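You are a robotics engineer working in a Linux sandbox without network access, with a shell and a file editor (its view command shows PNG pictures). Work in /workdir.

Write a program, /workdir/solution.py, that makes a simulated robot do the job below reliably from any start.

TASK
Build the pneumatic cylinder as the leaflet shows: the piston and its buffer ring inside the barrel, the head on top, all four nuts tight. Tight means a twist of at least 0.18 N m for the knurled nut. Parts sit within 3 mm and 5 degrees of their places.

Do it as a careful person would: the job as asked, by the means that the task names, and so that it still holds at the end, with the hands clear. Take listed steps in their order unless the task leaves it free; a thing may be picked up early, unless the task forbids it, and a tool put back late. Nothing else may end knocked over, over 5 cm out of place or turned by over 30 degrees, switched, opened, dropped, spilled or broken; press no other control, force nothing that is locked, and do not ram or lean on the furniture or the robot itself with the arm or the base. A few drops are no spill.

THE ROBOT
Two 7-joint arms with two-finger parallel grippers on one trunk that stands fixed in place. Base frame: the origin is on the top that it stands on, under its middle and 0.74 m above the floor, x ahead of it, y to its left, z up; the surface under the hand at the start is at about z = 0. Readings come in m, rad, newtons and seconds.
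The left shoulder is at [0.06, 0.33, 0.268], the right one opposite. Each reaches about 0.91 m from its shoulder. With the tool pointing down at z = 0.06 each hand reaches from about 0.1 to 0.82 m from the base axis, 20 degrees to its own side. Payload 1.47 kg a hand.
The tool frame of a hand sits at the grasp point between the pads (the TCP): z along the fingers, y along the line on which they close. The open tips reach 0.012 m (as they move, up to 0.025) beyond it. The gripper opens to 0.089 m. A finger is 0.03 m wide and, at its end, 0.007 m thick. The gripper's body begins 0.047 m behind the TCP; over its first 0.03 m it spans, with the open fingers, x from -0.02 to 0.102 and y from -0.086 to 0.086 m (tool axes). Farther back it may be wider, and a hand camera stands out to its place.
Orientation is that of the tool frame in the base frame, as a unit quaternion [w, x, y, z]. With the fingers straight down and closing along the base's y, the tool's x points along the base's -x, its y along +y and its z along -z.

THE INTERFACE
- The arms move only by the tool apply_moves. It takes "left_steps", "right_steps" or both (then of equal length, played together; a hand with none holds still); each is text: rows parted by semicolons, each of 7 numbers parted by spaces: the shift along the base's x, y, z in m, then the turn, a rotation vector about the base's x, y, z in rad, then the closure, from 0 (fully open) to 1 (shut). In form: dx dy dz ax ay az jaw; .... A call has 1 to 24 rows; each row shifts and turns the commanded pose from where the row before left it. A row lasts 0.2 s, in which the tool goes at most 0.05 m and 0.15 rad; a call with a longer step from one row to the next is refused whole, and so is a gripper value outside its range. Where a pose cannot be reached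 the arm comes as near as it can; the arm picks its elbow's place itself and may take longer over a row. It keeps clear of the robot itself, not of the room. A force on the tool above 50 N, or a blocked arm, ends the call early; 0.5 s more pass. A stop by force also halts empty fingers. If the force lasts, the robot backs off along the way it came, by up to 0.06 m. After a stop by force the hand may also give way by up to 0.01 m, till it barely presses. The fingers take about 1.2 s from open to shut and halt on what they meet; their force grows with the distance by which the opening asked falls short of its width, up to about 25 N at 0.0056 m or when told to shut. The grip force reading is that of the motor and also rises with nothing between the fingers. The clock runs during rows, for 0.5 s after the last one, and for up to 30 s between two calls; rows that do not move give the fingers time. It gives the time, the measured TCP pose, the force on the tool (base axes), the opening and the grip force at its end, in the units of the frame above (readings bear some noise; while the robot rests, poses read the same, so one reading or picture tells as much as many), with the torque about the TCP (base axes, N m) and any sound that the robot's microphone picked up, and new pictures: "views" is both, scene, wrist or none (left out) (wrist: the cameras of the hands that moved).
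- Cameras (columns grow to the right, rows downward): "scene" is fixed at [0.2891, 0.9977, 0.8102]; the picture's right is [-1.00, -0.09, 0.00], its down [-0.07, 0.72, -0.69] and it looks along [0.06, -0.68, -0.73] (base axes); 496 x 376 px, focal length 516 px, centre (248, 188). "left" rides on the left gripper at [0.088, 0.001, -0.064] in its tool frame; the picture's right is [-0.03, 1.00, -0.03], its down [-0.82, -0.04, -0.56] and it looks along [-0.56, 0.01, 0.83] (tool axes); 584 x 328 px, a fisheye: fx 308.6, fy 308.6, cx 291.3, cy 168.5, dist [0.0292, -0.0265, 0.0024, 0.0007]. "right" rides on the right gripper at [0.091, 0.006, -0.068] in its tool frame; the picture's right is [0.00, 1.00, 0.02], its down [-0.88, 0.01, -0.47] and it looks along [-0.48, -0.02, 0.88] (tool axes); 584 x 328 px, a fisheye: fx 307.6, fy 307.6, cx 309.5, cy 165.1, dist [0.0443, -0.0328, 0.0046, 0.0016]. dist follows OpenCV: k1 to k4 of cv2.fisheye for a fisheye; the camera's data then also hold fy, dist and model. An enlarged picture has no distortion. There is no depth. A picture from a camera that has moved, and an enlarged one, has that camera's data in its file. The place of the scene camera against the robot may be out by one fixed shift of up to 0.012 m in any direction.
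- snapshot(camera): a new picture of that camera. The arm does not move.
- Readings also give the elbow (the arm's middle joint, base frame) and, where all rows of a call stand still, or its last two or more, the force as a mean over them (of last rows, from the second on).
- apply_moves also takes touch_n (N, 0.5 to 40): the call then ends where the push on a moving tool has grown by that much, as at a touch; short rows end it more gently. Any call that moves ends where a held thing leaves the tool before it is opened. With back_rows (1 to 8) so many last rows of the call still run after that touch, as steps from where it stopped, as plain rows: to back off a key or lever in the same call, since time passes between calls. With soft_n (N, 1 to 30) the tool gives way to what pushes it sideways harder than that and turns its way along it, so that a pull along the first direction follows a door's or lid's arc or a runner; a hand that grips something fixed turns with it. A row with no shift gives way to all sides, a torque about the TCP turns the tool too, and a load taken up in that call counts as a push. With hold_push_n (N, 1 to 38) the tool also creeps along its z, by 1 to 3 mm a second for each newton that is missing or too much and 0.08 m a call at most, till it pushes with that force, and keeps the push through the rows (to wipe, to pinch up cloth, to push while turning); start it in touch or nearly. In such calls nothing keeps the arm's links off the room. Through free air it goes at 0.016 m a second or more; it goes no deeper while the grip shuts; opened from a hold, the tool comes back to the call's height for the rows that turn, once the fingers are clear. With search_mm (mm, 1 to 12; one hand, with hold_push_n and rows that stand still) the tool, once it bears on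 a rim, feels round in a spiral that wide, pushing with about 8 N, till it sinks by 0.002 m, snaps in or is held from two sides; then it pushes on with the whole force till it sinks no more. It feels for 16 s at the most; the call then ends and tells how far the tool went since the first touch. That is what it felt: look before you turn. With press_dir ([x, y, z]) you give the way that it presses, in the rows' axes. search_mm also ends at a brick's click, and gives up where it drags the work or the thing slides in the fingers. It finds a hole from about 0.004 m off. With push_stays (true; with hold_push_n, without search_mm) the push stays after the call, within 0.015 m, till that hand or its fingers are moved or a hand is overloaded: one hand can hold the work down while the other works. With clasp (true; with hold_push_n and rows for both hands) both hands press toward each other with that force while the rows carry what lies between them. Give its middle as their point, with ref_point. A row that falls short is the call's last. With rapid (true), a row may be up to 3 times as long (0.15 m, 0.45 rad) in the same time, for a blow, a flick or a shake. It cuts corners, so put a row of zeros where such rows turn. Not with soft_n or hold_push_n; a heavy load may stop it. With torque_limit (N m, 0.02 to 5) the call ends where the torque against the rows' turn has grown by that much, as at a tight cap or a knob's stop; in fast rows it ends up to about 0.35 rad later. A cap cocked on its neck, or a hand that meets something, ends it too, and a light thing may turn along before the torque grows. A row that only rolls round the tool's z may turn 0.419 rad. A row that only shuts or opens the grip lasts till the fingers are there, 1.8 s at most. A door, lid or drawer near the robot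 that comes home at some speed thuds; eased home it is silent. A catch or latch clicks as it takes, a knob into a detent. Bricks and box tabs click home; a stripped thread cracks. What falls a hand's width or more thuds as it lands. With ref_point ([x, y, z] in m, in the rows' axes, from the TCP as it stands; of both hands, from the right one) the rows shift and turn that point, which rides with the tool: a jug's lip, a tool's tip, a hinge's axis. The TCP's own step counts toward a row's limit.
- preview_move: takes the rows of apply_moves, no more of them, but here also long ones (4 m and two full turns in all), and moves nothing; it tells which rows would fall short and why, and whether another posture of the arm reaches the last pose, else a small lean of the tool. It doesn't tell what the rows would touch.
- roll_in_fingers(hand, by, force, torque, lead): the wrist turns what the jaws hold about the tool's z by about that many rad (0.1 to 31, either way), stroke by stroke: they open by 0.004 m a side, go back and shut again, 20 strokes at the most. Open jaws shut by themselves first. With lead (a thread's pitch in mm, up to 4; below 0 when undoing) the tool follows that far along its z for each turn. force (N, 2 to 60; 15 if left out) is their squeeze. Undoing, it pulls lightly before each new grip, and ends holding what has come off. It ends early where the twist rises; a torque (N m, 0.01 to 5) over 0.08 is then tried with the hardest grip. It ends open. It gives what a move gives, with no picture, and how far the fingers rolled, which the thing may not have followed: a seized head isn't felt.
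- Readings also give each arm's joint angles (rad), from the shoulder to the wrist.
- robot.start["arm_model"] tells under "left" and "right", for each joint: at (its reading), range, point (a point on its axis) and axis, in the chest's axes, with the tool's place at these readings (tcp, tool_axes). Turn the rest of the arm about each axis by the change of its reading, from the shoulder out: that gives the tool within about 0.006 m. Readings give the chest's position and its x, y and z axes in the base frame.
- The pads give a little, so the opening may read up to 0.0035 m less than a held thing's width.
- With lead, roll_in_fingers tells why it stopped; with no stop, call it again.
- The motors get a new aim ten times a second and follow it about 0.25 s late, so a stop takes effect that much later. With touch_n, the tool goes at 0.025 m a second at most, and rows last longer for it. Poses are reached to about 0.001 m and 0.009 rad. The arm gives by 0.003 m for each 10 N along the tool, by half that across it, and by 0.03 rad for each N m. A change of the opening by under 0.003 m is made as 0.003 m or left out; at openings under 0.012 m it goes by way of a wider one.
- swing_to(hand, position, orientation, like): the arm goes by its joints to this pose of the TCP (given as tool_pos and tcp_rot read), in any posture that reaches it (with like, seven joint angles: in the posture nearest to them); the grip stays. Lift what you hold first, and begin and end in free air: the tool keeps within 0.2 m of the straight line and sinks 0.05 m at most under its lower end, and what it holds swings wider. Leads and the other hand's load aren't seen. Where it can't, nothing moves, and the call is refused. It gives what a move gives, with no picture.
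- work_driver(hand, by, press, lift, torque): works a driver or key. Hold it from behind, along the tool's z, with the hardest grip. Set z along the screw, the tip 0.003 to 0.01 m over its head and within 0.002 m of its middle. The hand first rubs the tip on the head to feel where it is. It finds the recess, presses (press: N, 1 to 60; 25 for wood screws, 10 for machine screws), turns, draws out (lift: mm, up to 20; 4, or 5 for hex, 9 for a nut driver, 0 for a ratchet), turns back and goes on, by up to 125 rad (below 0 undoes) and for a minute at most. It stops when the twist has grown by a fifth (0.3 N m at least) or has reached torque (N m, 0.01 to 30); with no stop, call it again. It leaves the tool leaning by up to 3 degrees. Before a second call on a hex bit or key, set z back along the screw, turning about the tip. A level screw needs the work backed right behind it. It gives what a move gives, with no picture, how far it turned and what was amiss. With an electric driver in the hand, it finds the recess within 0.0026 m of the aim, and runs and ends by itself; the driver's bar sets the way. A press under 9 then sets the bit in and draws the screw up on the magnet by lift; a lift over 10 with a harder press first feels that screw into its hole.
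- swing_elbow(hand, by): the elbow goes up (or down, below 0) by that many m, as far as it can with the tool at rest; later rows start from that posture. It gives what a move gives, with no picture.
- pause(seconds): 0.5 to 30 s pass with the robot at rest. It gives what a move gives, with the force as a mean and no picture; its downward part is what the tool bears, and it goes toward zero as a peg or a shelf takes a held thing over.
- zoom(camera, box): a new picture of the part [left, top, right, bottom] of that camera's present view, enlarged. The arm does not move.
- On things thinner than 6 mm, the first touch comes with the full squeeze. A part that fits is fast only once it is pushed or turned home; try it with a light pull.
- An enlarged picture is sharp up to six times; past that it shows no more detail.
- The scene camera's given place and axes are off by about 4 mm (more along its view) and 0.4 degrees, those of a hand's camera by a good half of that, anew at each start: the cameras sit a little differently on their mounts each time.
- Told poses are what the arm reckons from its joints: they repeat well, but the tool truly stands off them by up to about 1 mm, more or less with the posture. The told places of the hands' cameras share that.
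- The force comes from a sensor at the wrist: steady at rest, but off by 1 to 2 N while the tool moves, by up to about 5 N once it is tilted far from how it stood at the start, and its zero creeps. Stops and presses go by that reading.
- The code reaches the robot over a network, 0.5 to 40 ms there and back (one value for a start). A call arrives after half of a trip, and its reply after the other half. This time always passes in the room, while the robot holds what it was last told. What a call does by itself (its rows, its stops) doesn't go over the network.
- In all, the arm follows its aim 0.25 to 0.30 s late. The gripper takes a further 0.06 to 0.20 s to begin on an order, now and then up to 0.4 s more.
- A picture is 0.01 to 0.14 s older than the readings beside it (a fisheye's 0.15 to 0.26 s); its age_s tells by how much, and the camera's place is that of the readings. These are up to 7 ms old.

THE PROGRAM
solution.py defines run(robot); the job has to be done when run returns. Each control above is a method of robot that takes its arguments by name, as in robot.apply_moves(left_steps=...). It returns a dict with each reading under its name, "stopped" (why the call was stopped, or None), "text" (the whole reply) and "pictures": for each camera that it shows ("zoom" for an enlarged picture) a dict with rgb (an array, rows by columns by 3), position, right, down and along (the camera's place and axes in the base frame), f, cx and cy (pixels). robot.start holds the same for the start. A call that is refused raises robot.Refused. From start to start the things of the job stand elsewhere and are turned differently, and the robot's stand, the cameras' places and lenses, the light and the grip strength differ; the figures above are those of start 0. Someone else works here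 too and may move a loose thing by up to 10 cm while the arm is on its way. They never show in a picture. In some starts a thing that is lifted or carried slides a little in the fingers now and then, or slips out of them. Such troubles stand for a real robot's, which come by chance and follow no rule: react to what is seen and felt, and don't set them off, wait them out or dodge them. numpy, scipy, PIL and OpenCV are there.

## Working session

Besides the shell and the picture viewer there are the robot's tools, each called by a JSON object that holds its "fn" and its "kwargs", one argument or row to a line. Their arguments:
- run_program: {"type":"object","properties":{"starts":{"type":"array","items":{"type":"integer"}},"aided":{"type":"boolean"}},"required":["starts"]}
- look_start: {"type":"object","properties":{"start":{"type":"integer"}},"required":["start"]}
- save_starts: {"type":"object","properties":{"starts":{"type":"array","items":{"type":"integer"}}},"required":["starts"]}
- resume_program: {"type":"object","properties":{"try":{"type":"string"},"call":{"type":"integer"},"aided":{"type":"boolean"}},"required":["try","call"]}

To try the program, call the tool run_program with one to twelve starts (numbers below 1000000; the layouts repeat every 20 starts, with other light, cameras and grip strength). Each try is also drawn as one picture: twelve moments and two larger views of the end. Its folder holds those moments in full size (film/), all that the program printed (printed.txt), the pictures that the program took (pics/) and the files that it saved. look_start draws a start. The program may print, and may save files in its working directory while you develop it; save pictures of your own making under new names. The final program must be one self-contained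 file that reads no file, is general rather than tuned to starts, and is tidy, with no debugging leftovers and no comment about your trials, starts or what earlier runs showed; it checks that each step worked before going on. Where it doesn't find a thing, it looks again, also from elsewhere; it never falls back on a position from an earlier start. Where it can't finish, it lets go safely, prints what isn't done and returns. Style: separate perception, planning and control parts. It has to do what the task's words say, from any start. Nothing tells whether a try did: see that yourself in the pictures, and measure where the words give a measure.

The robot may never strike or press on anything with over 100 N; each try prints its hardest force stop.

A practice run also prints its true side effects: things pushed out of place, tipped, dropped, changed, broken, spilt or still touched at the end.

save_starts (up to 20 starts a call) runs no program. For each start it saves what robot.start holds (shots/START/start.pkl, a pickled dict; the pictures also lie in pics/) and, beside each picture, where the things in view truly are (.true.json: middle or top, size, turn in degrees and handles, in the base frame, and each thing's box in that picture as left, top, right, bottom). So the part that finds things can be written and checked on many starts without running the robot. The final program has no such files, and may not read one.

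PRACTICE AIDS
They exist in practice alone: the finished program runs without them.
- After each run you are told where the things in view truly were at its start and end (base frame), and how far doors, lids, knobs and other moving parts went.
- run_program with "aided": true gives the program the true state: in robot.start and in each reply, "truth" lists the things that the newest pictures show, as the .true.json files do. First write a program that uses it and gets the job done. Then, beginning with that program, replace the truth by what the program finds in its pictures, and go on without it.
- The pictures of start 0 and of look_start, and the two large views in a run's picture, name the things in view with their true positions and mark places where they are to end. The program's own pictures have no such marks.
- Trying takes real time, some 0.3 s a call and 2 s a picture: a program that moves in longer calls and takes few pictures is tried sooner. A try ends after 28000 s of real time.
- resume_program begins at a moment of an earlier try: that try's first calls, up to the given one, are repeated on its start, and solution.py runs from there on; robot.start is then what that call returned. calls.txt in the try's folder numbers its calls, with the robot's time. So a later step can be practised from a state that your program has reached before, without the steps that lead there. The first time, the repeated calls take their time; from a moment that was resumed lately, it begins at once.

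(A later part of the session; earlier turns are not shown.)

```bash
cd /workdir && cat dev/src/e_planning.py
```

```text
# ======================================================================================
# Planning
# ======================================================================================

# How a part is taken: its width there, the grip's distance from its axis, the grip's height
# and how far the tips reach past it (mm), and the steps of the grip round the axis (degrees).
GRIPS = {"base": (60, 27, 96, 14, 90), "barrel": (48, 0, 58, 12, 15), "piston": (12, 0, 90, 14, 15),
         "ring": (30, 0, 9, 4.5, 15), "head": (28, 0, 25, 6, 15), "nut": (25.8, 0, 20, 7, 15)}
FALLEN_GRIPS = {**GRIPS, "barrel": (48, 0, 38, 12, 15), "head": (72, 0, 11, 7, 90)}
# These parts are too heavy for the pads to keep them from swinging till they hang straight.
HEAVY = ("base", "piston")
CYLINDER_GRIP = (72, 0, 98, 12, 90)
PITCHES = (0, -0.3, 0.3, -0.6, 0.6, 0.97, 1.13)
MARGINS = np.array([0.02, 0.012, 0.007, 0.003])
CRAMP = np.array([0, 0.25, 0.7, 1.6])
HOPELESS = 20

Grasp = namedtuple("Grasp", "thing pose width opening point cost")


def tool_axes(heading, pitch=0.0):
    """A hand that points down, with its camera towards the heading and its tips pitched that way."""
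    return rotation(heading * Z) @ np.diag([1.0, -1, -1]) @ rotation(pitch * Y)


def heading_of(pose):
    return bearing(pose.R[:, 1]) + np.pi / 2


def pitch_of(pose):
    return np.arctan2(pose.R[2, 0], -pose.R[2, 2])


def arm_bearing(hand, pose):
    return bearing(pose(-HAND_LENGTH * Z) - SHOULDERS[hand])


def twist_of(hand, pose, near=0.0):
    """How far the wrist is wound up from the middle of its range."""
    return near + wrap(heading_of(pose) - arm_bearing(hand, pose) - near)


def excess(value, easy, hard):
    """A cost that starts at the easy value, is 1 at the hard one and rises steeply beyond."""
    return np.maximum((value - easy) / (hard - easy), 0) ** 3


def reach_strain(hand, places, axes=-Z):
    stretch = norm(arm_joints(hand, places, axes)[1] - SHOULDERS[hand])
    fold = norm((places - HAND_LENGTH * axes - SHOULDERS[hand])[..., :2])
    return excess(stretch, 0.52, 0.62) + excess(stretch, 0.63, 0.64) + excess(fold, 0.27, 0.2)


def strain(hand, pose):
    return reach_strain(hand, pose.p, pose.axis) + excess(abs(twist_of(hand, pose)), 1.7, 2.55)


def step_between(start, end):
    return np.concatenate([end.p - start.p, rotation_vector(end.R @ start.R.T)])


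def parking_pose(hand):
    return Pose((0.26, 0.52 * SIDES[hand], 0.42), tool_axes(0, 0.45))


@lru_cache(None)
def hand_points(gap):
    return np.concatenate([solid.surface(0.01) for solid in hand_solids(gap)])


def righting(thing, tool):
    """The pitch that stands a held thing up, or lays it on its side if it is upside down."""
    angle = np.arctan2(np.cross(thing.pose.axis, Z) @ tool.R[:, 1], thing.pose.axis[2])
    if abs(angle) > 2.9:
        angle = wrap(angle - np.pi) - np.copysign(np.pi, pitch_of(tool))
    return pitch_of(tool) + angle - np.copysign(np.pi / 2, angle) * (abs(angle) > 2)


def is_straight(thing, tool):
    """Whether a held thing stands upright when the hand points down."""
    return thing.tilt < 0.3 and abs(righting(thing, tool)) < 0.15


def grasps(thing, bench):
    """The ways to take a resting thing; with each, the fingers close along a level line."""
    grip = CYLINDER_GRIP if SEATS[3] in thing.fitted else (
        FALLEN_GRIPS if thing.tilt > 0.3 else GRIPS)[thing.kind]
    width, offset, height, bite = np.array(grip[:4]) * MM * thing.scale
    for spin, pitch in itertools.product(np.radians(np.arange(0, 360, grip[4])), PITCHES):
        closing = thing.pose.R @ level(spin + np.pi / 2)
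        place = thing.pose(offset * level(spin) + height * Z)
        depth = min(bite, place[2] - bench - (0.0045 if pitch else 0.003))
        point = np.array([-0.008 * np.sign(pitch), 0, fingertip(width) - depth])
        for side in (1, -1) if offset else (1,):
            axes = tool_axes(bearing(closing) + side * np.pi / 2, pitch)
            pose = Pose(place - axes @ point, axes)
            if abs(closing[2]) < 0.1 and (thing.kind in HEAVY or -0.65 < righting(thing, pose) < 1.2):
                for slack, cost in ((0.018, 0), (0.009, 0.3)):
                    yield Grasp(thing, pose, width, min(width + slack, FULL_GAP), point,
                                cost + 2 * abs(pitch) + 2 * bool(pitch) + 0.1 * (side < 0))


def seating_poses(load, seated):
    """The poses of the hand that put its load where the seated part is."""
    inverse = load.pose.inverse()
    if load.kind != "head":
        inverse = Pose(R=rotation(-heading_of(inverse) * Z)) @ inverse
    return [seated.pose @ Pose(R=rotation(k * np.pi / 2 * Z)) @ inverse for k in range(4)]


def steadying_pose(base, scale, face):
    """The hand on the two tie rods of one face, low and leaning out, so that the nuts stay free."""
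    outward = base.R @ level(face * np.pi / 2)
    axes = tool_axes(bearing(outward), -0.75)
    place = base.p + (0.027 * outward + 0.048 * Z) * scale
    return Pose(place - (fingertip(0.06 * scale) - 0.01) * axes[:, 2], axes)


def steadying_cost(planner, base, scale, face):
    """How awkward it is for one hand to steady a face while the other works on the nuts."""
    pose, other = steadying_pose(base, scale, face), OTHER[planner.hand]
    work = base(-0.027 * level(face * np.pi / 2) + 0.145 * Z)
    chains = [np.concatenate([np.linspace(*arm_joints(hand, place, axis), 6), [place - HAND_LENGTH * axis]])
              for hand, place, axis in ((planner.hand, pose.p, pose.axis), (other, work, -Z))]
    apart = norm((chains[0][:, None] - chains[1])[..., :2]).min()
    return planner.cost(pose, hand_points(0.08)) + reach_strain(other, work) + excess(apart, 0.21, 0.17)


def beyond(face, seats):
    """The nut seats on the far side of the cylinder from a face."""
    return [seat for seat in seats if level(face * np.pi / 2) @ seat[1] < 0]


def place_costs(places, thing, scene):
    """How awkward places on the bench are for work on the thing with either hand."""
    def room(solids, height):
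        return np.min([solid.distance(places + height * Z) for solid in solids], 0)

    footprint = 0.065 * thing.scale if thing.kind == "base" else min(thing.radius, 0.05)
    return (sum(reach_strain(hand, places + 0.2 * Z) for hand in SIDES)
            + excess(room(scene.surroundings(thing) + TRUNK, 0.01) - footprint, 0.07, 0.035)
            + excess(room(scene.furniture + TRUNK, 0.22), 0.19, 0.13)
            + 2 * norm(places[..., :2] - (0.28, 0)))


def free_places(thing, scene, count):
    """The best places to put a thing down, with their costs."""
    places = plane_grid((0.1, 0.5), (-0.3, 0.301), 0.015).reshape(-1, 3) + scene.bench * Z
    costs = place_costs(places, thing, scene)
    return [(costs[k], places[k]) for k in np.argsort(costs)[:count]]


def resting_poses(load, tool, scene):
    """Poses of the hand that stand its load on a free place, with their costs."""
    pitch = righting(load.at(tool @ load.pose), tool)
    for (cost, place), k in itertools.product(free_places(load, scene, 25), range(18)):
        pose = Pose(R=tool_axes(k * np.pi / 9, pitch))
        yield cost, pose.shifted(place - (*pose(load.centre)[:2], pose(load.points)[:, 2].min()))


def touching_pose(pose, load, tool):
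    """A resting pose, tipped about the load's lowest edge till a heavy load hangs as it does now."""
    if load.kind not in HEAVY:
        return pose
    edge = load.points[np.argmin(tool(load.points)[:, 2])]
    return pose.turned(rotation((pitch_of(tool) - pitch_of(pose)) * pose.R[:, 1]), pose(edge))


def stations(base, scene, planners, loose):
    """Poses for the base at which both hands can work on it and steady it, with their costs."""
    yaws = np.arange(20) * np.pi / 10
    for cost, place in free_places(base, scene, 100):
        poses = [Pose(place, rotation(yaw * Z)) for yaw in yaws]
        holds = [min(5, *(steadying_cost(planner, pose, base.scale, 0) for planner in planners))
                 for pose in poses]
        for k, pose in enumerate(poses):
            faces = [holds[(k + 5 * face) % 20] * len(beyond(face, loose)) for face in range(4)]
            yield cost + min(sum(faces[::2]), sum(faces[1::2])) / len(loose) / 2, pose


class Planner:
    """Rates poses and finds routes for one hand, on a map of how high the obstacles stand."""

    CELL, HEADROOM = 0.0025, 0.17
    GRID = plane_grid((-0.2, 0.9), (-0.85, 0.85), CELL)
    JOINT = 0.055 * unit(disc(50, (-50, 0)).surface(0.03))

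    def __init__(self, hand, obstacles, overhead, bench):
        """What hangs overhead is in the way only above the height HEADROOM."""
        self.hand = hand
        below = np.maximum(self.height_map(obstacles), bench)
        self.heights = np.stack([below, np.maximum(below, self.height_map(overhead))])

    def height_map(self, solids):
        """The tops of the solids as seen from far above, grown by each of the MARGINS."""
        sight = self.GRID.reshape(-1, 3) - 1000 * Z
        depth, _ = render(1000 * Z, unit(sight),
                          [Solid(solid.pose, solid.half, None, solid.is_round) for solid in solids])
        tops = np.maximum(norm(sight) - depth, -1).reshape(self.GRID.shape[:2]).astype(np.float32)
        discs = [cv2.getStructuringElement(cv2.MORPH_ELLIPSE, (2 * round(margin / self.CELL) + 1,) * 2)
                 for margin in MARGINS]
        return np.stack([cv2.dilate(tops, shape) for shape in discs], -1) + MARGINS.astype(np.float32)

    def lifts(self, pose, hull):
        """How far the hand would have to rise from a pose to keep each of the MARGINS."""
        elbow, wrist = arm_joints(self.hand, pose.p, pose.axis)
        points = np.concatenate([pose(hull), *(np.linspace(wrist, elbow, 8)[:5, None] + self.JOINT)])
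        cells = np.round((points - self.GRID[0, 0])[:, :2] / self.CELL).astype(int)
        i, j = np.clip(cells, 0, np.array(self.GRID.shape[:2]) - 1).T
        return (self.heights[1 * (points[:, 2] > self.HEADROOM), i, j] - points[:, 2:]).max(0)

    def cramp(self, pose, hull):
        return np.where(self.lifts(pose, hull) <= MM, CRAMP, np.inf).min()

    def cost(self, pose, hull):
        cost = strain(self.hand, pose)
        return cost + self.cramp(pose, hull) if cost < HOPELESS else np.inf

    def routes(self, start, twist, goal, hull, heights):
        """Lists of poses that lead up, across and down to the goal, best first.

        The hand points straight down during the middle of a long turn.
        """
        first, last = np.array([
            [*pose.p[:2], height, arm_bearing(self.hand, pose) + twist_of(self.hand, pose, near)]
            for pose, height, near in zip((start, goal), heights, (twist, 0))])
        change, pitches = last - first, np.array([pitch_of(start), pitch_of(goal)])
        easing = 0.8 / max(abs(change[3]), 0.8)
        turn = abs(change[3]) + abs(pitches).max()
        share = np.linspace(0, 1, 3 * int(min(max(norm(change[:2]) / 0.03, turn / 0.27) + 1, 18)) + 1)
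        options = []
        for bow, turning in itertools.product((0, -0.15, 0.15, -0.3, 0.3, -0.5, 0.5),
                                              ((0, 1), (0, 0.4), (0.3, 0.7), (0.6, 1))):
            places = (first[:3] + np.outer(share, change[:3])
                      + np.outer(bow * np.sin(np.pi * share), np.cross(Z, change[:3])))
            track = [Pose(place, tool_axes(first[3] + done * change[3],
                                           pitches @ ramp(np.array([done, 1 - done]), easing, 0)))
                     for place, done in zip(places, ramp(share, *turning))]
            cost, route = self.raised(track, start, goal, hull)
            options.append((cost + 0.1 * (turning != (0, 1)), route))
        return [route for cost, route in sorted(options, key=lambda entry: entry[0]) if cost < HOPELESS]

    def raised(self, track, start, goal, hull):
        """A track made into a route over the obstacles, with its cost.

        Only near its ends may the route pass things more closely than by the widest margin.
        """
        lifts = np.array([self.lifts(pose, hull) for pose in track]) + MARGINS[0] - MARGINS
        midway = [min(norm((pose.p - end.p)[:2]) for end in (start, goal)) > 0.07 for pose in track]
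        options = []
        for needed in lifts.T:
            needed = maximum_filter1d(np.where(midway, lifts[:, 0], needed).clip(0), 7)
            rise = np.minimum(np.maximum.accumulate(needed), np.maximum.accumulate(needed[::-1])[::-1])
            route = [pose.shifted(lift * Z) for pose, lift in zip(track[::3], rise[::3])] + [goal]
            cramp = np.where(lifts <= rise[:, None], CRAMP, np.inf).min(1)
            length = norm(np.diff([pose.p for pose in [start] + route], axis=0)).sum()
            strains = [strain(self.hand, pose) for pose in route]
            effort = np.mean(strains[1:]) + max(strains) - max(strains[0], strains[-1])
            options.append((length + effort + cramp.mean() + 0.3 * cramp.max(), route))
        return min(options, key=lambda entry: entry[0])

    def free_turn(self, place, hull, step):
        """The pose at a place from which the hand can turn farthest clockwise, and by how many steps."""
        facing = bearing(place - SHOULDERS[self.hand])
        best, run = (None, 0), -1
        for twist in np.arange(-5, 6) * step:
            pose = Pose(place, tool_axes(facing + twist))
            run = run + 1 if self.cramp(pose, hull) <= CRAMP[1] else -1
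            if run > best[1]:
                best = pose, run
        return best
```

```bash
cd /workdir && cat dev/src/f_control.py
```

```text
# ======================================================================================
# Control
# ======================================================================================

STILL = np.zeros(6)
# The longest roll of one row, and how far the arm gives under a push (m per N).
ROLL, GIVE = 0.415, 0.0003
# Torques on a nut: where quick strokes end, and what slow ones test it with. The pads of a weak
# grip slip before the highest, so the test comes down stroke by stroke, yet stays above 0.18 N m.
SNUG, TIGHT = 0.12, np.linspace(0.27, 0.21, 8)


class Mishap(Exception):
    """A step that did not go as planned."""


def split(step, stride):
    """A shift and turn cut into equal rows."""
    count = int(np.ceil(max(norm(step[:3]) / stride, norm(step[3:]) / 0.14) - 1e-3))
    return [step / max(count, 1)] * count


def rolls(angle, stride):
    """A turn about the vertical cut into equal rows."""
    count = int(np.ceil(abs(angle) / stride - 0.05))
    return [np.append(STILL[:3], np.clip(angle / max(count, 1), -stride, stride) * Z)] * count


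class Arm:
    """One arm with its gripper and camera; both arms share the robot's latest readings."""

    def __init__(self, robot, hand, readings):
        self.robot, self.hand, self.readings = robot, hand, readings
        self.opening = FULL_GAP
        self.load = self.grasp = None
        self.way_out = None
        self.home_joints = [*self.reading("joint angles")[:6].tolist(), 0.0]
        self.lens = robot.start["pictures"][hand]
        self.told_mount = self.pose.inverse() @ told_pose(self.lens)
        self.mount_error = Pose()

    def reading(self, name):
        return np.array(self.readings[f"{self.hand}_{name}"])

    @property
    def pose(self):
        axes = Rotation.from_quat(np.roll(self.reading("tcp_rot"), -1)).as_matrix()
        return Pose(self.reading("tool_pos"), axes)

    @property
    def gap(self):
        return float(self.reading("finger_gap"))

    @property
    def push(self):
        return self.reading("contact_force")[2]

    @property
    def twist(self):
        return SIDES[self.hand] * self.reading("joint angles")[6]

    @property
    def busy(self):
        return bool(self.load or self.way_out)

    @property
    def held(self):
        return self.load.at(self.pose @ self.load.pose)

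    @property
    def hull(self):
        """Points on the hand and its load, with room for the fingers to let go."""
        if not self.load:
            return hand_points(self.gap)
        return np.concatenate([hand_points(min(self.gap + 0.008, FULL_GAP)), self.load.points])

    def solids_at(self, pose):
        return link_solids(self.hand, pose) + [solid.placed(pose) for solid in hand_solids(self.gap)]

    def rows(self, steps, openings):
        return {f"{self.hand}_steps": ";".join(
            " ".join(f"{value:.6f}" for value in (*step, 1 - min(opening / FULL_GAP, 1)))
            for step, opening in zip(steps, openings))}

    def play(self, steps, openings=None, **options):
        """Runs the rows, and tells whether something stopped them."""
        openings = openings or [self.opening] * len(steps)
        for first in range(0, len(steps), 24):
            rows = self.rows(steps[first:first + 24], openings[first:])
            self.readings.update(self.robot.apply_moves(**rows, **options))
            self.opening = openings[-1]
            if self.load and self.gap < self.grasp.width - 0.005:
                kind, self.load, self.way_out = self.load.kind, None, (0.2 * Z, Z)
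                raise Mishap(f"the {kind} slipped out of the fingers")
            if self.readings["stopped"]:
                return True
        return False

    def legs(self, poses):
        return [step_between(*pair) for pair in zip([self.pose] + poses, poses)]

    def can_follow(self, poses):
        reply = self.robot.preview_move(**self.rows(self.legs(poses), itertools.repeat(self.opening)))
        return "fall short" not in reply["text"]

    def follow(self, route):
        """Goes along a route, with a short rest at its two sharp corners and at its end."""
        up, *across, down = (split(leg, 0.03 if self.load else 0.045) for leg in self.legs(route))
        stopped = self.play(up + [STILL] + sum(across, []) + [STILL] + down + [STILL])
        error = step_between(self.pose, route[-1])
        if stopped or norm(error[:3]) > 0.006 or norm(error[3:]) > 0.05:
            raise Mishap(f"the {self.hand} arm was held up on its way")

    def swing_to(self, goal):
        """Rises and goes to the goal by the joints, which also undoes an awkward posture."""
        self.shift((goal.p[2] - self.pose.p[2]) * Z)
        self.readings.update(self.robot.swing_to(
            hand=self.hand, position=goal.p.tolist(), like=self.home_joints,
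            orientation=np.roll(Rotation.from_matrix(goal.R).as_quat(), 1).tolist()))

    def settle(self, target, point=(0, 0, 0)):
        """Brings a point of the hand onto its place as exactly as the arm's coarse steps allow."""
        for _ in range(3):
            turn = step_between(self.pose, target)[3:]
            turn *= abs(turn) > 0.0058
            shift = target(point) - self.pose.turned(rotation(turn), self.pose.p)(point)
            shift *= abs(shift) > np.array([0.65, 0.65, 1.5]) * MM
            self.play(split(np.concatenate([shift, turn]), 0.02))

    def shift(self, offset):
        self.play(split(np.append(offset, STILL[3:]), 0.025) + [STILL])

    def feel(self, offset, force, slow=0.004):
        """Moves by the offset, slowly at the end, and tells whether it touched something."""
        way = np.append(unit(offset), STILL[3:])
        slow = min(norm(offset), slow)
        return self.play(split(way * (norm(offset) - slow), 0.005) + split(way * slow, 0.0012),
                         touch_n=force)

    def lower_to(self, target, force, overshoot=0.0):
        """Feels its way straight down, and tells how far above the target it ends."""
        self.feel((target.p[2] - overshoot - self.pose.p[2]) * Z, force, overshoot + 0.004)
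        return self.pose.p[2] - target.p[2]

    def insert(self, target, slack, guided):
        """Lowers the load onto its seat, and tells whether it came to rest within the slack.

        Over the last, guided stretch it is pushed firmly. Above that a touch is taken for a rim,
        and the hand feels round for the opening.
        """
        rim = np.inf
        while (above := self.lower_to(target, 4, 0.006)) > max(slack, guided):
            if above > rim - 0.002:
                return False
            rim = above
            self.play([STILL], hold_push_n=8, search_mm=4)
        if guided and above > -0.0045:
            above = self.lower_to(target, 28, 0.011)
        return -0.0045 < above < slack

    def set_opening(self, opening):
        if abs(opening - self.opening) > MM:
            self.play([STILL], [opening])

    def shut_on(self, width):
        """Shuts the fingers, and tells whether something of that width is between them."""
        self.set_opening(0)
        return -0.004 < self.gap - width < 0.0025

    def lift(self):
        """Lifts the load off the bench; a heavy one is first tipped till it hangs under the grip."""
        held, grip = self.held, self.pose(self.grasp.point)
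        if held.kind in HEAVY:
            hanging = held.at(held.pose.turned(swing(unit(held.point(z=12) - grip), -Z), grip))
            edge = np.argmin(hanging.points[:, 2])
            self.load = hanging.at(self.pose.inverse() @ hanging.pose)
            self.shift(held.points[edge] - hanging.points[edge])
        self.shift(0.015 * Z)

    def let_go(self, room=0.007):
        """Opens the fingers a little, if they are shut, and withdraws."""
        self.load = None
        if not self.opening:
            self.set_opening(self.gap + room)
        self.withdraw()

    def withdraw(self):
        """Leaves a narrow place the way it came in."""
        if self.way_out:
            end, way = self.way_out
            self.way_out = None
            self.shift(max((end - self.pose.p) @ way, 0) * way)

    def start_thread(self, tare):
        """Turns the nut in the hand onto its rod, and tells whether it then resists a light pull."""
        self.play(rolls(-min(self.twist + 2.4, 4), ROLL), torque_limit=SNUG)
        for _ in range(4):
            if self.push < tare - 2:
                return True
            self.shift(1.1 * MM * Z)
        return False

    def way_back(self, start):
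        """The rows that undo the clockwise turn that the hand has made from a pose."""
        return rolls((heading_of(start) - heading_of(self.pose) + 0.5) % (2 * np.pi) - 0.5, ROLL)

    def run_down(self, start, sweep, opening, angle):
        """Turns a nut by about an angle, in quick strokes; tells whether it came snug first."""
        while angle > 1:
            sag, back = start.p[2] - self.pose.p[2] + GIVE * self.push, self.way_back(start)
            regrip = back and [STILL, np.append(sag * (abs(sag) > MM) * Z, STILL[3:]), *back]
            turn = [STILL] + rolls(-min(sweep, angle), ROLL)
            if self.play(regrip + turn, [opening] * len(regrip) + [0] * len(turn), torque_limit=SNUG):
                return True
            if self.gap < opening - 0.009:
                raise Mishap("the fingers lost the nut")
            angle -= sweep
        return False

    def tighten(self, start, sweep, opening):
        """Screws a nut home, and tells whether it has borne the testing torque twice in a row."""
        borne = 0
        for torque in TIGHT:
            if borne == 2 or not (borne or self.run_down(start, sweep, opening, 55)):
                break
            self.set_opening(opening)
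            self.play(self.way_back(start))
            turn = [STILL] + rolls(-min(sweep, 1.5), 0.125)
            self.play(turn, [0] * len(turn), torque_limit=float(torque))
            borne = borne + 1 if "torque" in (self.readings["stopped"] or "") else 0
        return borne == 2

    def snapshot(self):
        return self.robot.snapshot(camera=self.hand)["pictures"][self.hand]

    def zoom(self, point, radius):
        """An enlarged picture of a ball round a point."""
        camera = Camera(self.lens, self.pose @ self.told_mount)
        half = camera.focal * np.arctan2(radius, norm(point - camera.pose.p))
        middle = np.clip(camera.project(point), 10, camera.size - 10)
        corners = np.clip([middle - half, middle + half], 0, camera.size).astype(int)
        return self.robot.zoom(camera=self.hand, box=corners.ravel().tolist())["pictures"]["zoom"]

    def calibrate(self):
        """Finds from the open fingers how the camera truly sits on the hand."""
        data = self.zoom(self.pose.p, 0.064)
        told = self.pose.inverse() @ told_pose(data)
        true, quality = mounting(told, [Picture(data, told, [])], self.gap)
        if quality > PLAUSIBLE:
            self.mount_error = told.inverse() @ true
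        return quality > PLAUSIBLE + 0.2
```

```bash
cd /workdir && cat dev/src/g_job.py
```

```text
# ======================================================================================
# The job
# ======================================================================================

# Rounds of places (x, y to the hand's own side, pitch) from which the hands look at the bench.
SURVEYS = (((0.34, 0.52, 0.35), (0.42, 0.22, 0.5), (0.30, 0.15, 0.15)),
           ((0.20, 0.60, 0.25), (0.48, 0.48, 0.6), (0.37, 0.14, 0.0)))
SURVEY_HEIGHT = 0.42
# An empty hand travels at least this high, so that it clears parts that someone has moved.
CRUISING_HEIGHT = 0.185
# Heights on the cylinder (mm): where the fingertips hold a nut, and where the ring is let go,
# which is when the fingers reach the barrel.
NUT_GRIP_HEIGHT, RING_RELEASE_HEIGHT = 121.2, 87.5
PATIENCE = 15

# A pose for a hand, the pose in free air from which it is reached, and what it is for.
Option = namedtuple("Option", "cost arm pose entry purpose", defaults=[None])


class Job:
    def __init__(self, robot):
        readings = dict(robot.start)
        self.troubles = Mishap, robot.Refused
        self.arms = [Arm(robot, hand, readings) for hand in SIDES]
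        self.scene = Scene()
        self.loose = list(NUT_SEATS)
        self.setbacks = 0

    # ---- Getting about ----

    def other(self, arm):
        return self.arms[arm is self.arms[0]]

    @property
    def carrier(self):
        return next((arm for arm in self.arms if arm.load), None)

    def planner(self, arm, obstacles, parked=True):
        """A planner for one arm, with the other arm parked or where it is now."""
        other = self.other(arm)
        pose = parking_pose(other.hand) if parked and not other.busy else other.pose
        hand = [solid.placed(pose) for solid in hand_solids(other.gap)]
        shoulder = disc(120, (190, 345), at=SHOULDERS[other.hand][:2] / MM)
        return Planner(arm.hand, obstacles + TRUNK + hand * other.busy,
                       link_solids(other.hand, pose) + [shoulder] + hand, self.scene.bench)

    def travel(self, arm, goal, then=None):
        """Takes a hand to the goal, if it can get there and on to a further pose.

        A load is carried as low as the things in the way allow.
        """
        heights = np.array([arm.pose.p[2], goal.p[2]])
        floor = self.scene.bench + CRUISING_HEIGHT if self.scene.leaflet else SURVEY_HEIGHT
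        heights = np.minimum(heights, heights.min()) if arm.load else np.maximum(heights, floor)
        planner = self.planner(arm, self.scene.surroundings(), parked=False)
        for route in planner.routes(arm.pose, arm.twist, goal, arm.hull, heights)[:9:2]:
            if arm.can_follow(route + [then or goal]):
                arm.way_out = None
                arm.follow(route)
                return True
        return False

    def park(self, arm):
        goal = parking_pose(arm.hand)
        if norm(step_between(arm.pose, goal)) > 0.03 and not self.travel(arm, goal):
            arm.swing_to(goal)

    def approach(self, options, aim):
        """Brings a hand to the entry of the best option that is in reach."""
        options, failed = [option for option in options if option.cost < HOPELESS], []
        while options and len(failed) < 15:
            option = min(options, key=lambda option: option.cost + sum(
                option.arm is miss.arm and np.trace(option.pose.R.T @ miss.pose.R) > 2.85
                for miss in failed))
            if not self.other(option.arm).busy:
                self.park(self.other(option.arm))
            if isinstance(option.purpose, Grasp):
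                option.arm.set_opening(option.purpose.opening)
            if self.travel(option.arm, option.entry, option.pose):
                if option.entry is not option.pose:
                    option.arm.way_out = option.entry.p, unit(option.entry.p - option.pose.p)
                return option
            failed.append(option)
            options = [other for other in options if other is not option]
        raise Mishap(f"no hand can reach {aim}")

    # ---- Looking ----

    def picture(self, arm, data):
        other = self.other(arm)
        robot = (TRUNK + other.solids_at(other.pose) + link_solids(arm.hand, arm.pose)
                 + [solid.placed(arm.pose) for solid in finger_solids(arm.gap)])
        return Picture(data, told_pose(data) @ arm.mount_error, robot)

    def close_up(self, arm, thing, border=0.012):
        return self.picture(arm, arm.zoom(thing.centre, thing.radius + border))

    def overviews(self):
        """A wide picture from each hand, in which a part that is held counts as the robot."""
        held = [arm.held for arm in self.arms if arm.load]
        self.scene.in_hand = held[0].kind if held else None
        pictures = [self.picture(arm, arm.snapshot()) for arm in self.arms]
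        for picture in pictures:
            picture.robot_solids += [solid.padded() for solid in solids_of(held)]
        return pictures

    def views_of(self, thing, count, border=0.012):
        """Close pictures of a thing from different sides."""
        options, pictures = [], []
        for arm in [arm for arm in self.arms if not arm.busy]:
            planner, hull = self.planner(arm, self.scene.surroundings()), arm.hull
            for k, back, height in itertools.product(range(12), (0.02, 0.1), (0.2, 0.28)):
                pose = Pose((*thing.centre[:2], self.scene.bench + height), tool_axes(k * np.pi / 6))
                pose = pose.shifted(back * pose.R[:, 0])
                cost = planner.cost(pose, hull) + 5 * (back + height) + norm(pose.p - arm.pose.p)
                options.append(Option(cost, arm, pose, pose))
        for _ in range(count):
            view = self.approach(options, f"a place from which to see the {thing.kind}")
            pictures.append(self.close_up(view.arm, thing, border))
            options = [option._replace(cost=option.cost + (option.arm is not view.arm)
                                       + 4 * max(option.pose.R[:, 0] @ view.pose.R[:, 0], 0))
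                       for option in options]
        return pictures

    def survey(self, views):
        """Looks over the whole bench from above with both hands."""
        pictures, uncalibrated = [], [] if self.scene.leaflet else list(self.arms)
        for x, y, pitch in views:
            for arm in sorted(self.arms, key=lambda arm: -SIDES[arm.hand] * arm.pose.p[1]):
                place = x, y * SIDES[arm.hand], SURVEY_HEIGHT
                if not arm.busy:
                    self.travel(arm, Pose(place, tool_axes(0, pitch)))
            uncalibrated = [arm for arm in uncalibrated if not arm.calibrate()]
            pictures += self.overviews()
        if not self.scene.leaflet:
            self.scene.leaflet, _ = find_leaflet(pictures, self.scene.bench)
            self.scene.bench = self.scene.leaflet.pose.p[2]
        self.scene.update(pictures)

    def take_stock(self, kind):
        """Searches the bench if any part is unaccounted for; one of this kind has to turn up."""
        for views in SURVEYS:
            if self.scene.incomplete:
                self.survey(views)
            for thing in [thing for thing in self.scene.doubtful if self.scene.missing(thing.kind)][:2]:
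                with suppress(Mishap):
                    if self.scene.missing(thing.kind):
                        self.scene.update(self.views_of(thing, 2, 0.05))
        for wanted in (kind, "base"):
            if not self.scene.of_kind(wanted) and wanted != self.scene.in_hand:
                raise Mishap(f"the {wanted} is nowhere to be seen")

    def locate(self, thing, pictures):
        """Measures where a thing stands."""
        seen = self.scene.measure(thing, pictures, self.carrier.held.solids if self.carrier else [])
        if not seen:
            raise Mishap(f"the {thing.kind} is not where it was")
        return seen

    def gauge(self):
        """Measures the base closely, which gives the bench's height and the size of the kit."""
        self.take_stock("base")
        pictures = self.views_of(self.scene.base, 3)
        gauged = self.scene.gauge(pictures, 0.006)
        self.locate(self.scene.base, pictures)
        return gauged

    def inspect(self):
        """Frees the hands and looks at the assembly from all round, to see what sits on it."""
        if not self.scene.base:
            self.take_stock("base")
        if self.carrier:
            self.set_down(self.carrier)
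        pictures = self.views_of(self.scene.base, 3, 0.035)
        self.locate(self.scene.base, pictures)
        self.scene.review(pictures)
        self.setbacks = 0

    def check_load(self, arm):
        """Measures how the part sits in the fingers, and tells whether it hangs straight."""
        held, quality = locate_held(arm.held, arm.pose, arm.pose(arm.grasp.point),
                                    self.close_up(arm, arm.held), self.scene.surroundings())
        if quality > 0.35:
            arm.load = held.at(arm.pose.inverse() @ held.pose)
        return is_straight(arm.held, arm.pose)

    # ---- Handling parts ----

    def grasp_options(self, kind):
        options = []
        for thing, arm in itertools.product(self.scene.of_kind(kind), self.arms):
            planner = self.planner(arm, self.scene.surroundings(thing))
            effort = norm(thing.centre - arm.pose.p) + (kind != "base") * min(
                reach_strain(arm.hand, self.scene.base.point(z=200)), 3)
            for grasp in grasps(thing, self.scene.bench):
                cost = grasp.cost + effort + planner.cost(grasp.pose, hand_points(grasp.opening))
                rise = thing.points[:, 2].max() + 0.055 - grasp.pose.p[2]
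                options.append(Option(cost, arm, grasp.pose, grasp.pose.shifted(rise * Z), grasp))
        return options

    def pick(self, kind):
        """Picks up a part of this kind, unless a hand has it already, and gives that arm."""
        self.take_stock(kind)
        if self.carrier:
            return self.carrier
        _, arm, pose, entry, grasp = self.approach(self.grasp_options(kind), f"the {kind}")
        self.scene.update(self.overviews(), keep=grasp.thing)
        thing = self.locate(grasp.thing, [self.close_up(arm, grasp.thing)])
        if not self.scene.base:
            raise Mishap("the base is not where it was")
        drift = thing.pose @ grasp.thing.pose.inverse()
        pose = Pose(R=tool_axes(heading_of(drift @ pose), pitch_of(pose)))
        pose = pose.shifted(drift(grasp.pose(grasp.point)) - pose(grasp.point))
        arm.settle(pose.shifted((entry.p[2] - pose.p[2]) * Z))
        if arm.lower_to(pose, 5) > 0.002:
            raise Mishap(f"the fingers met something on the way down to the {kind}")
        if not arm.shut_on(grasp.width):
            arm.set_opening(grasp.opening)
            raise Mishap(f"the fingers missed the {kind}")
        centring = -arm.pose.local(pose(grasp.point))[1] * Y
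        arm.load, arm.grasp = thing.at((arm.pose.inverse() @ thing.pose).shifted(centring)), grasp
        self.scene.replace(thing, None)
        self.scene.in_hand = kind
        if not self.scene.is_guided(thing):
            arm.lift()
        return arm

    def set_down(self, arm):
        """Stands the part in the hand on a place where both hands can get at it."""
        self.check_load(arm)
        if arm.load.kind == "base":
            planners = [self.planner(each, self.scene.furniture) for each in self.arms]
            poses = [(cost, pose @ arm.load.pose.inverse())
                     for cost, pose in stations(arm.load, self.scene, planners, self.loose)]
        else:
            poses = resting_poses(arm.load, arm.pose, self.scene)
        planner, hull, options = self.planner(arm, self.scene.surroundings()), arm.hull, []
        for cost, pose in poses:
            touch = touching_pose(pose, arm.load, arm.pose)
            cost += (planner.cost(pose.shifted(2 * MM * Z), hull)
                     + norm(step_between(arm.pose, pose) * (2, 2, 0, 0, 0, 0.1)))
            options.append(Option(cost, arm, touch, touch.shifted(0.022 * Z), pose))
        _, _, touch, _, pose = self.approach(options, "a free place")
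        if arm.lower_to(touch.shifted(3 * MM * Z), 5) > 0.012:
            raise Mishap(f"the {arm.load.kind} came down on something")
        arm.play(split(step_between(touch, pose), 0.005), touch_n=8)
        arm.lower_to(pose, 6, 0.003)
        thing = arm.held
        if thing.tilt < 0.2:
            thing = thing.at(thing.pose.turned(swing(thing.pose.axis, Z), thing.pose.p))
        self.scene.in_hand = None
        thing = self.scene.replace(None, thing.resting_on(self.scene.bench))
        arm.way_out = (thing.points[:, 2].max() + 0.055) * Z, Z
        arm.let_go()
        self.locate(thing, [self.close_up(arm, thing)])

    def station_base(self):
        """Moves the base to where both hands can work on it, if it doesn't stand so already."""
        self.take_stock("base")
        base = self.scene.base
        if not base or (place_costs(base.pose.p, base, self.scene)
                        > free_places(base, self.scene, 1)[0][0] + 1.5):
            self.set_down(self.pick("base"))
        return True

    def hover(self, arm, seat):
        """Brings the part in the hand exactly over its seat; tells whether it hangs straight."""
        base = self.scene.base
        if not is_straight(arm.held, arm.pose) or reach_strain(arm.hand, base.point(z=200)) > 6:
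            return False
        rise = (base.points[:, 2].max() + 0.021 - base.point(*seat[1])[2]) * Z
        planner, hull = self.planner(arm, self.scene.surroundings(base)), arm.hull
        self.approach(
            [Option(planner.cost(pose, hull) + 0.1 * norm(step_between(arm.pose, pose)[3:])
                    - 0.3 * (seat in NUT_SEATS) * twist_of(arm.hand, pose),
                    arm, pose, pose.shifted(rise))
             for pose in seating_poses(arm.load, base.seated(seat))], "the base")
        if not self.check_load(arm):
            return False
        self.locate(base, [self.close_up(arm, base)])
        arm.settle(self.seating_pose(arm, seat).shifted(rise - 0.008 * Z), arm.load.pose.p)
        return True

    def seating_pose(self, arm, seat):
        return min(seating_poses(arm.load, self.scene.base.seated(seat)),
                   key=lambda pose: norm(step_between(arm.pose, pose)[3:]))

    def fit(self, seat):
        """Fetches a part and puts it on its seat, or else stands it up for a better grip."""
        kind = seat[0]
        release = (kind, (0, 0, RING_RELEASE_HEIGHT)) if kind == "ring" else seat
        arm = self.pick(kind)
        if not (self.scene.is_guided(arm.held) or self.hover(arm, release)):
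            self.set_down(arm)
            return
        tare = arm.push
        if not arm.insert(self.seating_pose(arm, release), slack_of(kind),
                          GUIDED.get(kind, 0) * self.scene.scale):
            raise Mishap(f"the {kind} did not go down onto its seat")
        if kind == "nut" and not arm.start_thread(tare):
            raise Mishap("the nut did not catch the thread")
        self.scene.in_hand = None
        self.scene.set_fitted(SEATS.index(seat) + 1)
        arm.let_go()
        pictures = [self.close_up(arm, self.scene.base)]
        self.locate(self.scene.base, pictures)
        gap = self.scene.gap(seat, pictures)
        if gap > slack_of(kind):
            raise Mishap(f"the {kind} is not seen on its seat")
        self.setbacks = 0
        if kind == "nut":
            arm, *strokes = self.grip_nut(seat)
            arm.run_down(*strokes, 2 * np.pi * gap / THREAD_LEAD - 2)
            arm.let_go()

    def assemble(self, count):
        """Works towards having so many parts on the base, and tells whether they are there."""
        if self.setbacks > (2 if self.carrier else 0):
            self.inspect()
        if len(self.scene.fitted) < count:
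            self.fit(SEATS[len(self.scene.fitted)])
        return len(self.scene.fitted) >= count

    # ---- Screwing ----

    def grip_nut(self, seat):
        """Shuts a free hand on a nut; gives that arm, and the start, sweep and opening of strokes."""
        def grip_place():
            return self.scene.base.point(*seat[1][:2], NUT_GRIP_HEIGHT) + fingertip(width) * Z

        width = GRIPS["nut"][0] * MM * self.scene.scale
        opening, options = width + 0.0055, []
        for arm in [arm for arm in self.arms if not arm.busy]:
            planner = self.planner(arm, self.scene.surroundings(self.scene.base))
            pose, steps = planner.free_turn(grip_place(), hand_points(opening), ROLL)
            if steps:
                cost = reach_strain(arm.hand, pose.p) + 10 / steps + 2 * norm(pose.p - arm.pose.p)
                options.append(Option(cost, arm, pose, pose.shifted(0.04 * Z), steps * ROLL))
        _, arm, pose, _, sweep = self.approach(options, "the nut")
        arm.set_opening(opening)
        self.locate(self.scene.base, [self.close_up(arm, self.scene.base)])
        pose = Pose(grip_place(), pose.R)
        arm.settle(pose.shifted(0.022 * Z))
        if arm.lower_to(pose, 4) > 0.002 or not arm.shut_on(width):
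            raise Mishap("the fingers missed the nut")
        return arm, pose, sweep, opening

    def steadying_options(self):
        base, options = self.scene.base, []
        for arm in self.arms:
            planner = self.planner(arm, self.scene.surroundings(base))
            for face in range(4):
                pose, nuts = steadying_pose(base.pose, base.scale, face), beyond(face, self.loose)
                if nuts:
                    cost = steadying_cost(planner, base.pose, base.scale, face) + 2 - len(nuts)
                    options.append(Option(cost, arm, pose, pose.shifted(-0.08 * pose.axis), nuts))
        return options

    def tighten(self):
        """Steadies the cylinder with one hand while the other tightens the nuts on its far side."""
        width = 0.06 * self.scene.scale
        _, holder, pose, entry, nuts = self.approach(self.steadying_options(), "the tie rods")
        holder.set_opening(width + 0.014)
        holder.settle(entry)
        if holder.feel(pose.p - entry.p, 6) or not holder.shut_on(width):
            raise Mishap("the fingers missed the tie rods")
        for seat in nuts:
            arm, *strokes = self.grip_nut(seat)
            if not arm.tighten(*strokes):
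                raise Mishap("a nut does not come tight")
            self.loose.remove(seat)
            arm.let_go()
        self.park(self.other(holder))
        holder.let_go(0.014)

    def finish(self):
        """Works towards four tight nuts, and tells whether all are tight and seen to be down."""
        self.take_stock("base")
        if self.scene.base:
            pictures = self.views_of(self.scene.base, 1 if self.loose else 2)
            self.locate(self.scene.base, pictures)
            self.loose = self.loose or [seat for seat in NUT_SEATS
                                        if self.scene.gap(seat, pictures) > 0.002]
            if not self.loose:
                return True
        if self.carrier or min(option.cost for option in self.steadying_options()) > 3:
            self.set_down(self.pick("base"))
        self.tighten()
        return False

    # ---- The whole job ----

    def retreat(self):
        """Brings the hands back into free air, the upper one first."""
        for arm in sorted(self.arms, key=lambda arm: -arm.pose.p[2]):
            if arm.load:
                arm.withdraw()
            else:
                arm.let_go()
                if self.other(arm).way_out and not self.carrier:
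                    self.park(arm)
                arm.set_opening(max(arm.opening, 0.05))

    def recover(self):
        self.setbacks += 1
        self.retreat()
        if self.scene.leaflet:
            self.scene.update(self.overviews())

    def persist(self, step, *arguments):
        """Repeats a step until it tells that it is done."""
        for _ in range(PATIENCE):
            try:
                if step(*arguments):
                    return
            except self.troubles as trouble:
                print(f"Trying again: {trouble}.")
                with suppress(*self.troubles):
                    self.recover()
        raise Mishap("a step failed too often")

    def build(self):
        self.persist(self.gauge)
        self.persist(self.station_base)
        for count in range(1, len(SEATS) + 1):
            self.persist(self.assemble, count)
        self.persist(self.finish)

    def leave(self):
        """Puts down whatever is still held, and takes both hands clear."""
        with suppress(*self.troubles):
            self.retreat()
            if self.carrier:
                self.set_down(self.carrier)
        for arm in self.arms:
            with suppress(*self.troubles):
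                if arm.load:
                    arm.way_out = arm.pose.p + 0.06 * Z, Z
                    arm.feel((self.scene.bench - arm.pose.p[2]) * Z, 4)
                    arm.let_go()
                self.park(arm)


def run(robot):
    job = Job(robot)
    try:
        job.build()
        print("The cylinder is built and all four nuts are tight.")
    except Mishap as mishap:
        parts = ", ".join(kind for kind, _ in SEATS[len(job.scene.fitted):]) or "none"
        print(f"Not finished, as {mishap}. Parts not fitted: {parts}. "
              f"Nuts not tight: {len(job.loose)}.")
    finally:
        job.leave()
```

```bash
cd /workdir && cat dev/build.py dev/m2.py dev/m4.py dev/ed.py dev/ev.sh dev/lg.sh dev/rep.py dev/smoke.py
```

```text
"""build.py final | dev [main.py] [run call]"""
import sys,glob,pickle
src=''.join(open(f).read() for f in sorted(glob.glob('/workdir/dev/src/*.py')))
if sys.argv[1]!='final':
    src+='\n'+open('/workdir/dev/state.py').read()+'FIRST=%d\n'%(int(sys.argv[4]) if len(sys.argv)>4 else 0)+open('/workdir/dev/wrap.py').read()
    if len(sys.argv)>4:
        R=pickle.load(open('/workdir/runs/%s/rec.pkl'%sys.argv[3],'rb'));n=int(sys.argv[4])
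        st=[m[2] for m in R['marks'] if m[0]==n] or [R['calls'][n-1-R['first']]['state']]
        src+='STATE=%r\n'%st[0]
    if len(sys.argv)>2: src+=open(sys.argv[2]).read()
open('/workdir/solution.py','w').write(src);compile(src,'s','exec');print(src.count('\n'),'lines')
import symtable,builtins
top=symtable.symtable(src,'s','exec');known={s.get_name() for s in top.get_symbols() if s.is_assigned() or s.is_imported() or s.is_namespace()}|set(dir(builtins))
used=set()
def walk(t):
    for s in t.get_symbols():
        if s.is_referenced() and (s.is_global() or t is top):
            used.add(s.get_name())
            if s.get_name() not in known: print('UNDEFINED',s.get_name(),'in',t.get_name())
    for c in t.get_children(): walk(c)
walk(top)
if sys.argv[1]=='final': print('unused:',known-used-set(dir(builtins)))
PATIENCE=3
def main(rec):
    rng=np.random.default_rng(int(rec.start['pictures']['scene']['rgb'].sum()));todo=list(DROPS);follow=Arm.follow
    def f(self,route):
        if self.load and self.load.kind in todo and norm((route[-1].p-rec.job.scene.base.pose.p)[:2])<.06:
            kind=self.load.kind;todo.remove(kind);rows=sum((split(leg,.03) for leg in self.legs(route)),[])
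            d=norm((self.pose.p+np.cumsum(rows,0)[:,:3]-route[-1].p)[:,:2]);u=rng.random()
            n=int(np.argmax(d<(rng.uniform(.003,.1) if u<.65 else rng.uniform(.1,max(d[0],.11)))))+1
            self.play(rows[:n]+[STILL],[0]*(n-1)+[self.gap+.008]*2);rec.log('DROP',tstr(self.held),'dist %.0f'%(d[n-1]*1e3))
            self.load,self.way_out=None,(.2*Z,Z);raise Mishap('drop '+kind)
        follow(self,route)
    Arm.follow=f
    rd=Arm.run_down;Arm.run_down=lambda s,a,b,c,d:rd(s,a,b,c,4)
    def build(self):
        self.persist(self.gauge);self.persist(self.station_base)
        for count in range(1,UPTO+1): self.persist(self.assemble,count)
    Job.build=build
    G=globals();G['print']=lambda *a,**k:builtins.print(*a,**k) if not str(a[0]).startswith('Trying') else 0
    ts=Job.take_stock;fails=[0]
    def t2(self,kind):
        try: ts(self,kind)
        except Mishap as m:
            fails[0]+=1
            if fails[0]>=LOST: rec.log('MISHAP',m);raise RuntimeError(str(m))
            raise
    Job.take_stock=t2
    try: _run(rec)
    except RuntimeError as e: print('ABORT',e)
DROPS=['barrel','piston','ring','head','nut','nut'];UPTO=6;PATIENCE=8;LOST=1
def sub(f,a,b,n=1):
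    f='/workdir/dev/src/'+[x for x in __import__('os').listdir('/workdir/dev/src') if x.startswith(f)][0] if len(f)==1 else f
    s=open(f).read();assert s.count(a)==n,(f,a[:60],s.count(a));open(f,'w').write(s.replace(a,b))
#!/bin/bash
# ev.sh run [first] [lines]
awk -v a=${2:-0} '$1>=a' /workdir/runs/${1/:/_start}/log.txt | grep -E "DROP|MISHAP|recognise|perched|seat_gap|set_down|GONE|CHANGED|leant|SWING|search_mm|approach +the (barrel|piston|ring|head|nut)" | sed -E 's/ +/ /g; s/mv.*NOTE//; s/\.[0-9] ([-0-9yt])/ \1/g; s/recognise/rec/; s/score //' | awk '!/ rec / || $NF>0.3' | cut -c1-100 | head -${3:-14}
#!/bin/bash
# lg.sh run firstcall lastcall
awk -v a=$2 -v b=$3 '$1>=a && $1<=b' /workdir/runs/${1/:/_start}/log.txt | sed -E 's/STOP stopped in row ([0-9]+) \([a-z ]+\): (.{22}).*/STOP \1 \2/; s/ +/ /g' | cut -c1-${4:-165}
from load import *
exec(open('/workdir/dev/state.py').read())
from PIL import Image
class Run:
    def __init__(s,name):
        s.dir=glob.glob('/workdir/runs/'+name.replace(':','_start'))[0];R=pickle.load(open(s.dir+'/rec.pkl','rb'));s.R=R
        s.calls={i+1+R['first']:c for i,c in enumerate(R['calls'])}
        files=[f for f in sorted(glob.glob(s.dir+'/pics/*.png'),key=lambda f:int(f.split('/')[-1].split('_')[0])) if '/000_' not in f]
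        ns=[n for n,c in s.calls.items() if c['pics']];s.files=dict(zip(ns,files[len(files)-len(ns):] if len(files)>=len(ns) else files));s.npics=(len(ns),len(files))
    def data(s,n):
        d=dict(next(iter(s.calls[n]['pics'].values())))
        d['rgb']=cv2.imdecode(d['png'],1) if 'png' in d else np.array(Image.open(s.files[n]).convert('RGB'));return d
    def job(s,n,state=None):
        rd={}
        for k in sorted(s.calls):
            if k<=n and 't' in s.calls[k]['reply']: rd=s.calls[k]['reply']
        st=state or s.calls[n].get('state') or [m[2] for m in s.R['marks'] if m[0]<=n][-1]
        return set_state(types.SimpleNamespace(Refused=KeyError,start=s.calls[n].get('readings',rd)),st)
    def arm(s,job,n): return job.arms[s.calls[n]['kw']['camera']=='right']
    def pic(s,n):
        j=s.job(n);return j.picture(s.arm(j,n),s.data(n))
    def truth(s,n): return truth(s.calls[n]['reply'])
    def show(s,ns,cols=3,scale=.7):
        ims=[]
        for n in ns:
            im=np.ascontiguousarray(s.data(n)['rgb'][...,::-1]);cv2.putText(im,str(n),(3,16),0,.6,(0,255,255),1);ims.append(im)
        mont(ims,cols,'/tmp/m.png',scale)
if __name__=='__main__': Run(sys.argv[1]).show(list(map(int,sys.argv[4:])),int(sys.argv[2]),float(sys.argv[3]))
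import pickle,os,runpy
os.makedirs('/tmp/smoke',exist_ok=True);os.chdir('/tmp/smoke')
class R:
    class Refused(Exception): pass
    start=pickle.load(open('/workdir/shots/0/start.pkl','rb'));n=0
    def __getattr__(s,name):
        def f(**k):
            R.n+=1
            if R.n>6: raise ZeroDivisionError('smoke ok')
            return dict(R.start,text='',stopped=None)
        return f
runpy.run_path('/workdir/solution.py')['run'](R())
```

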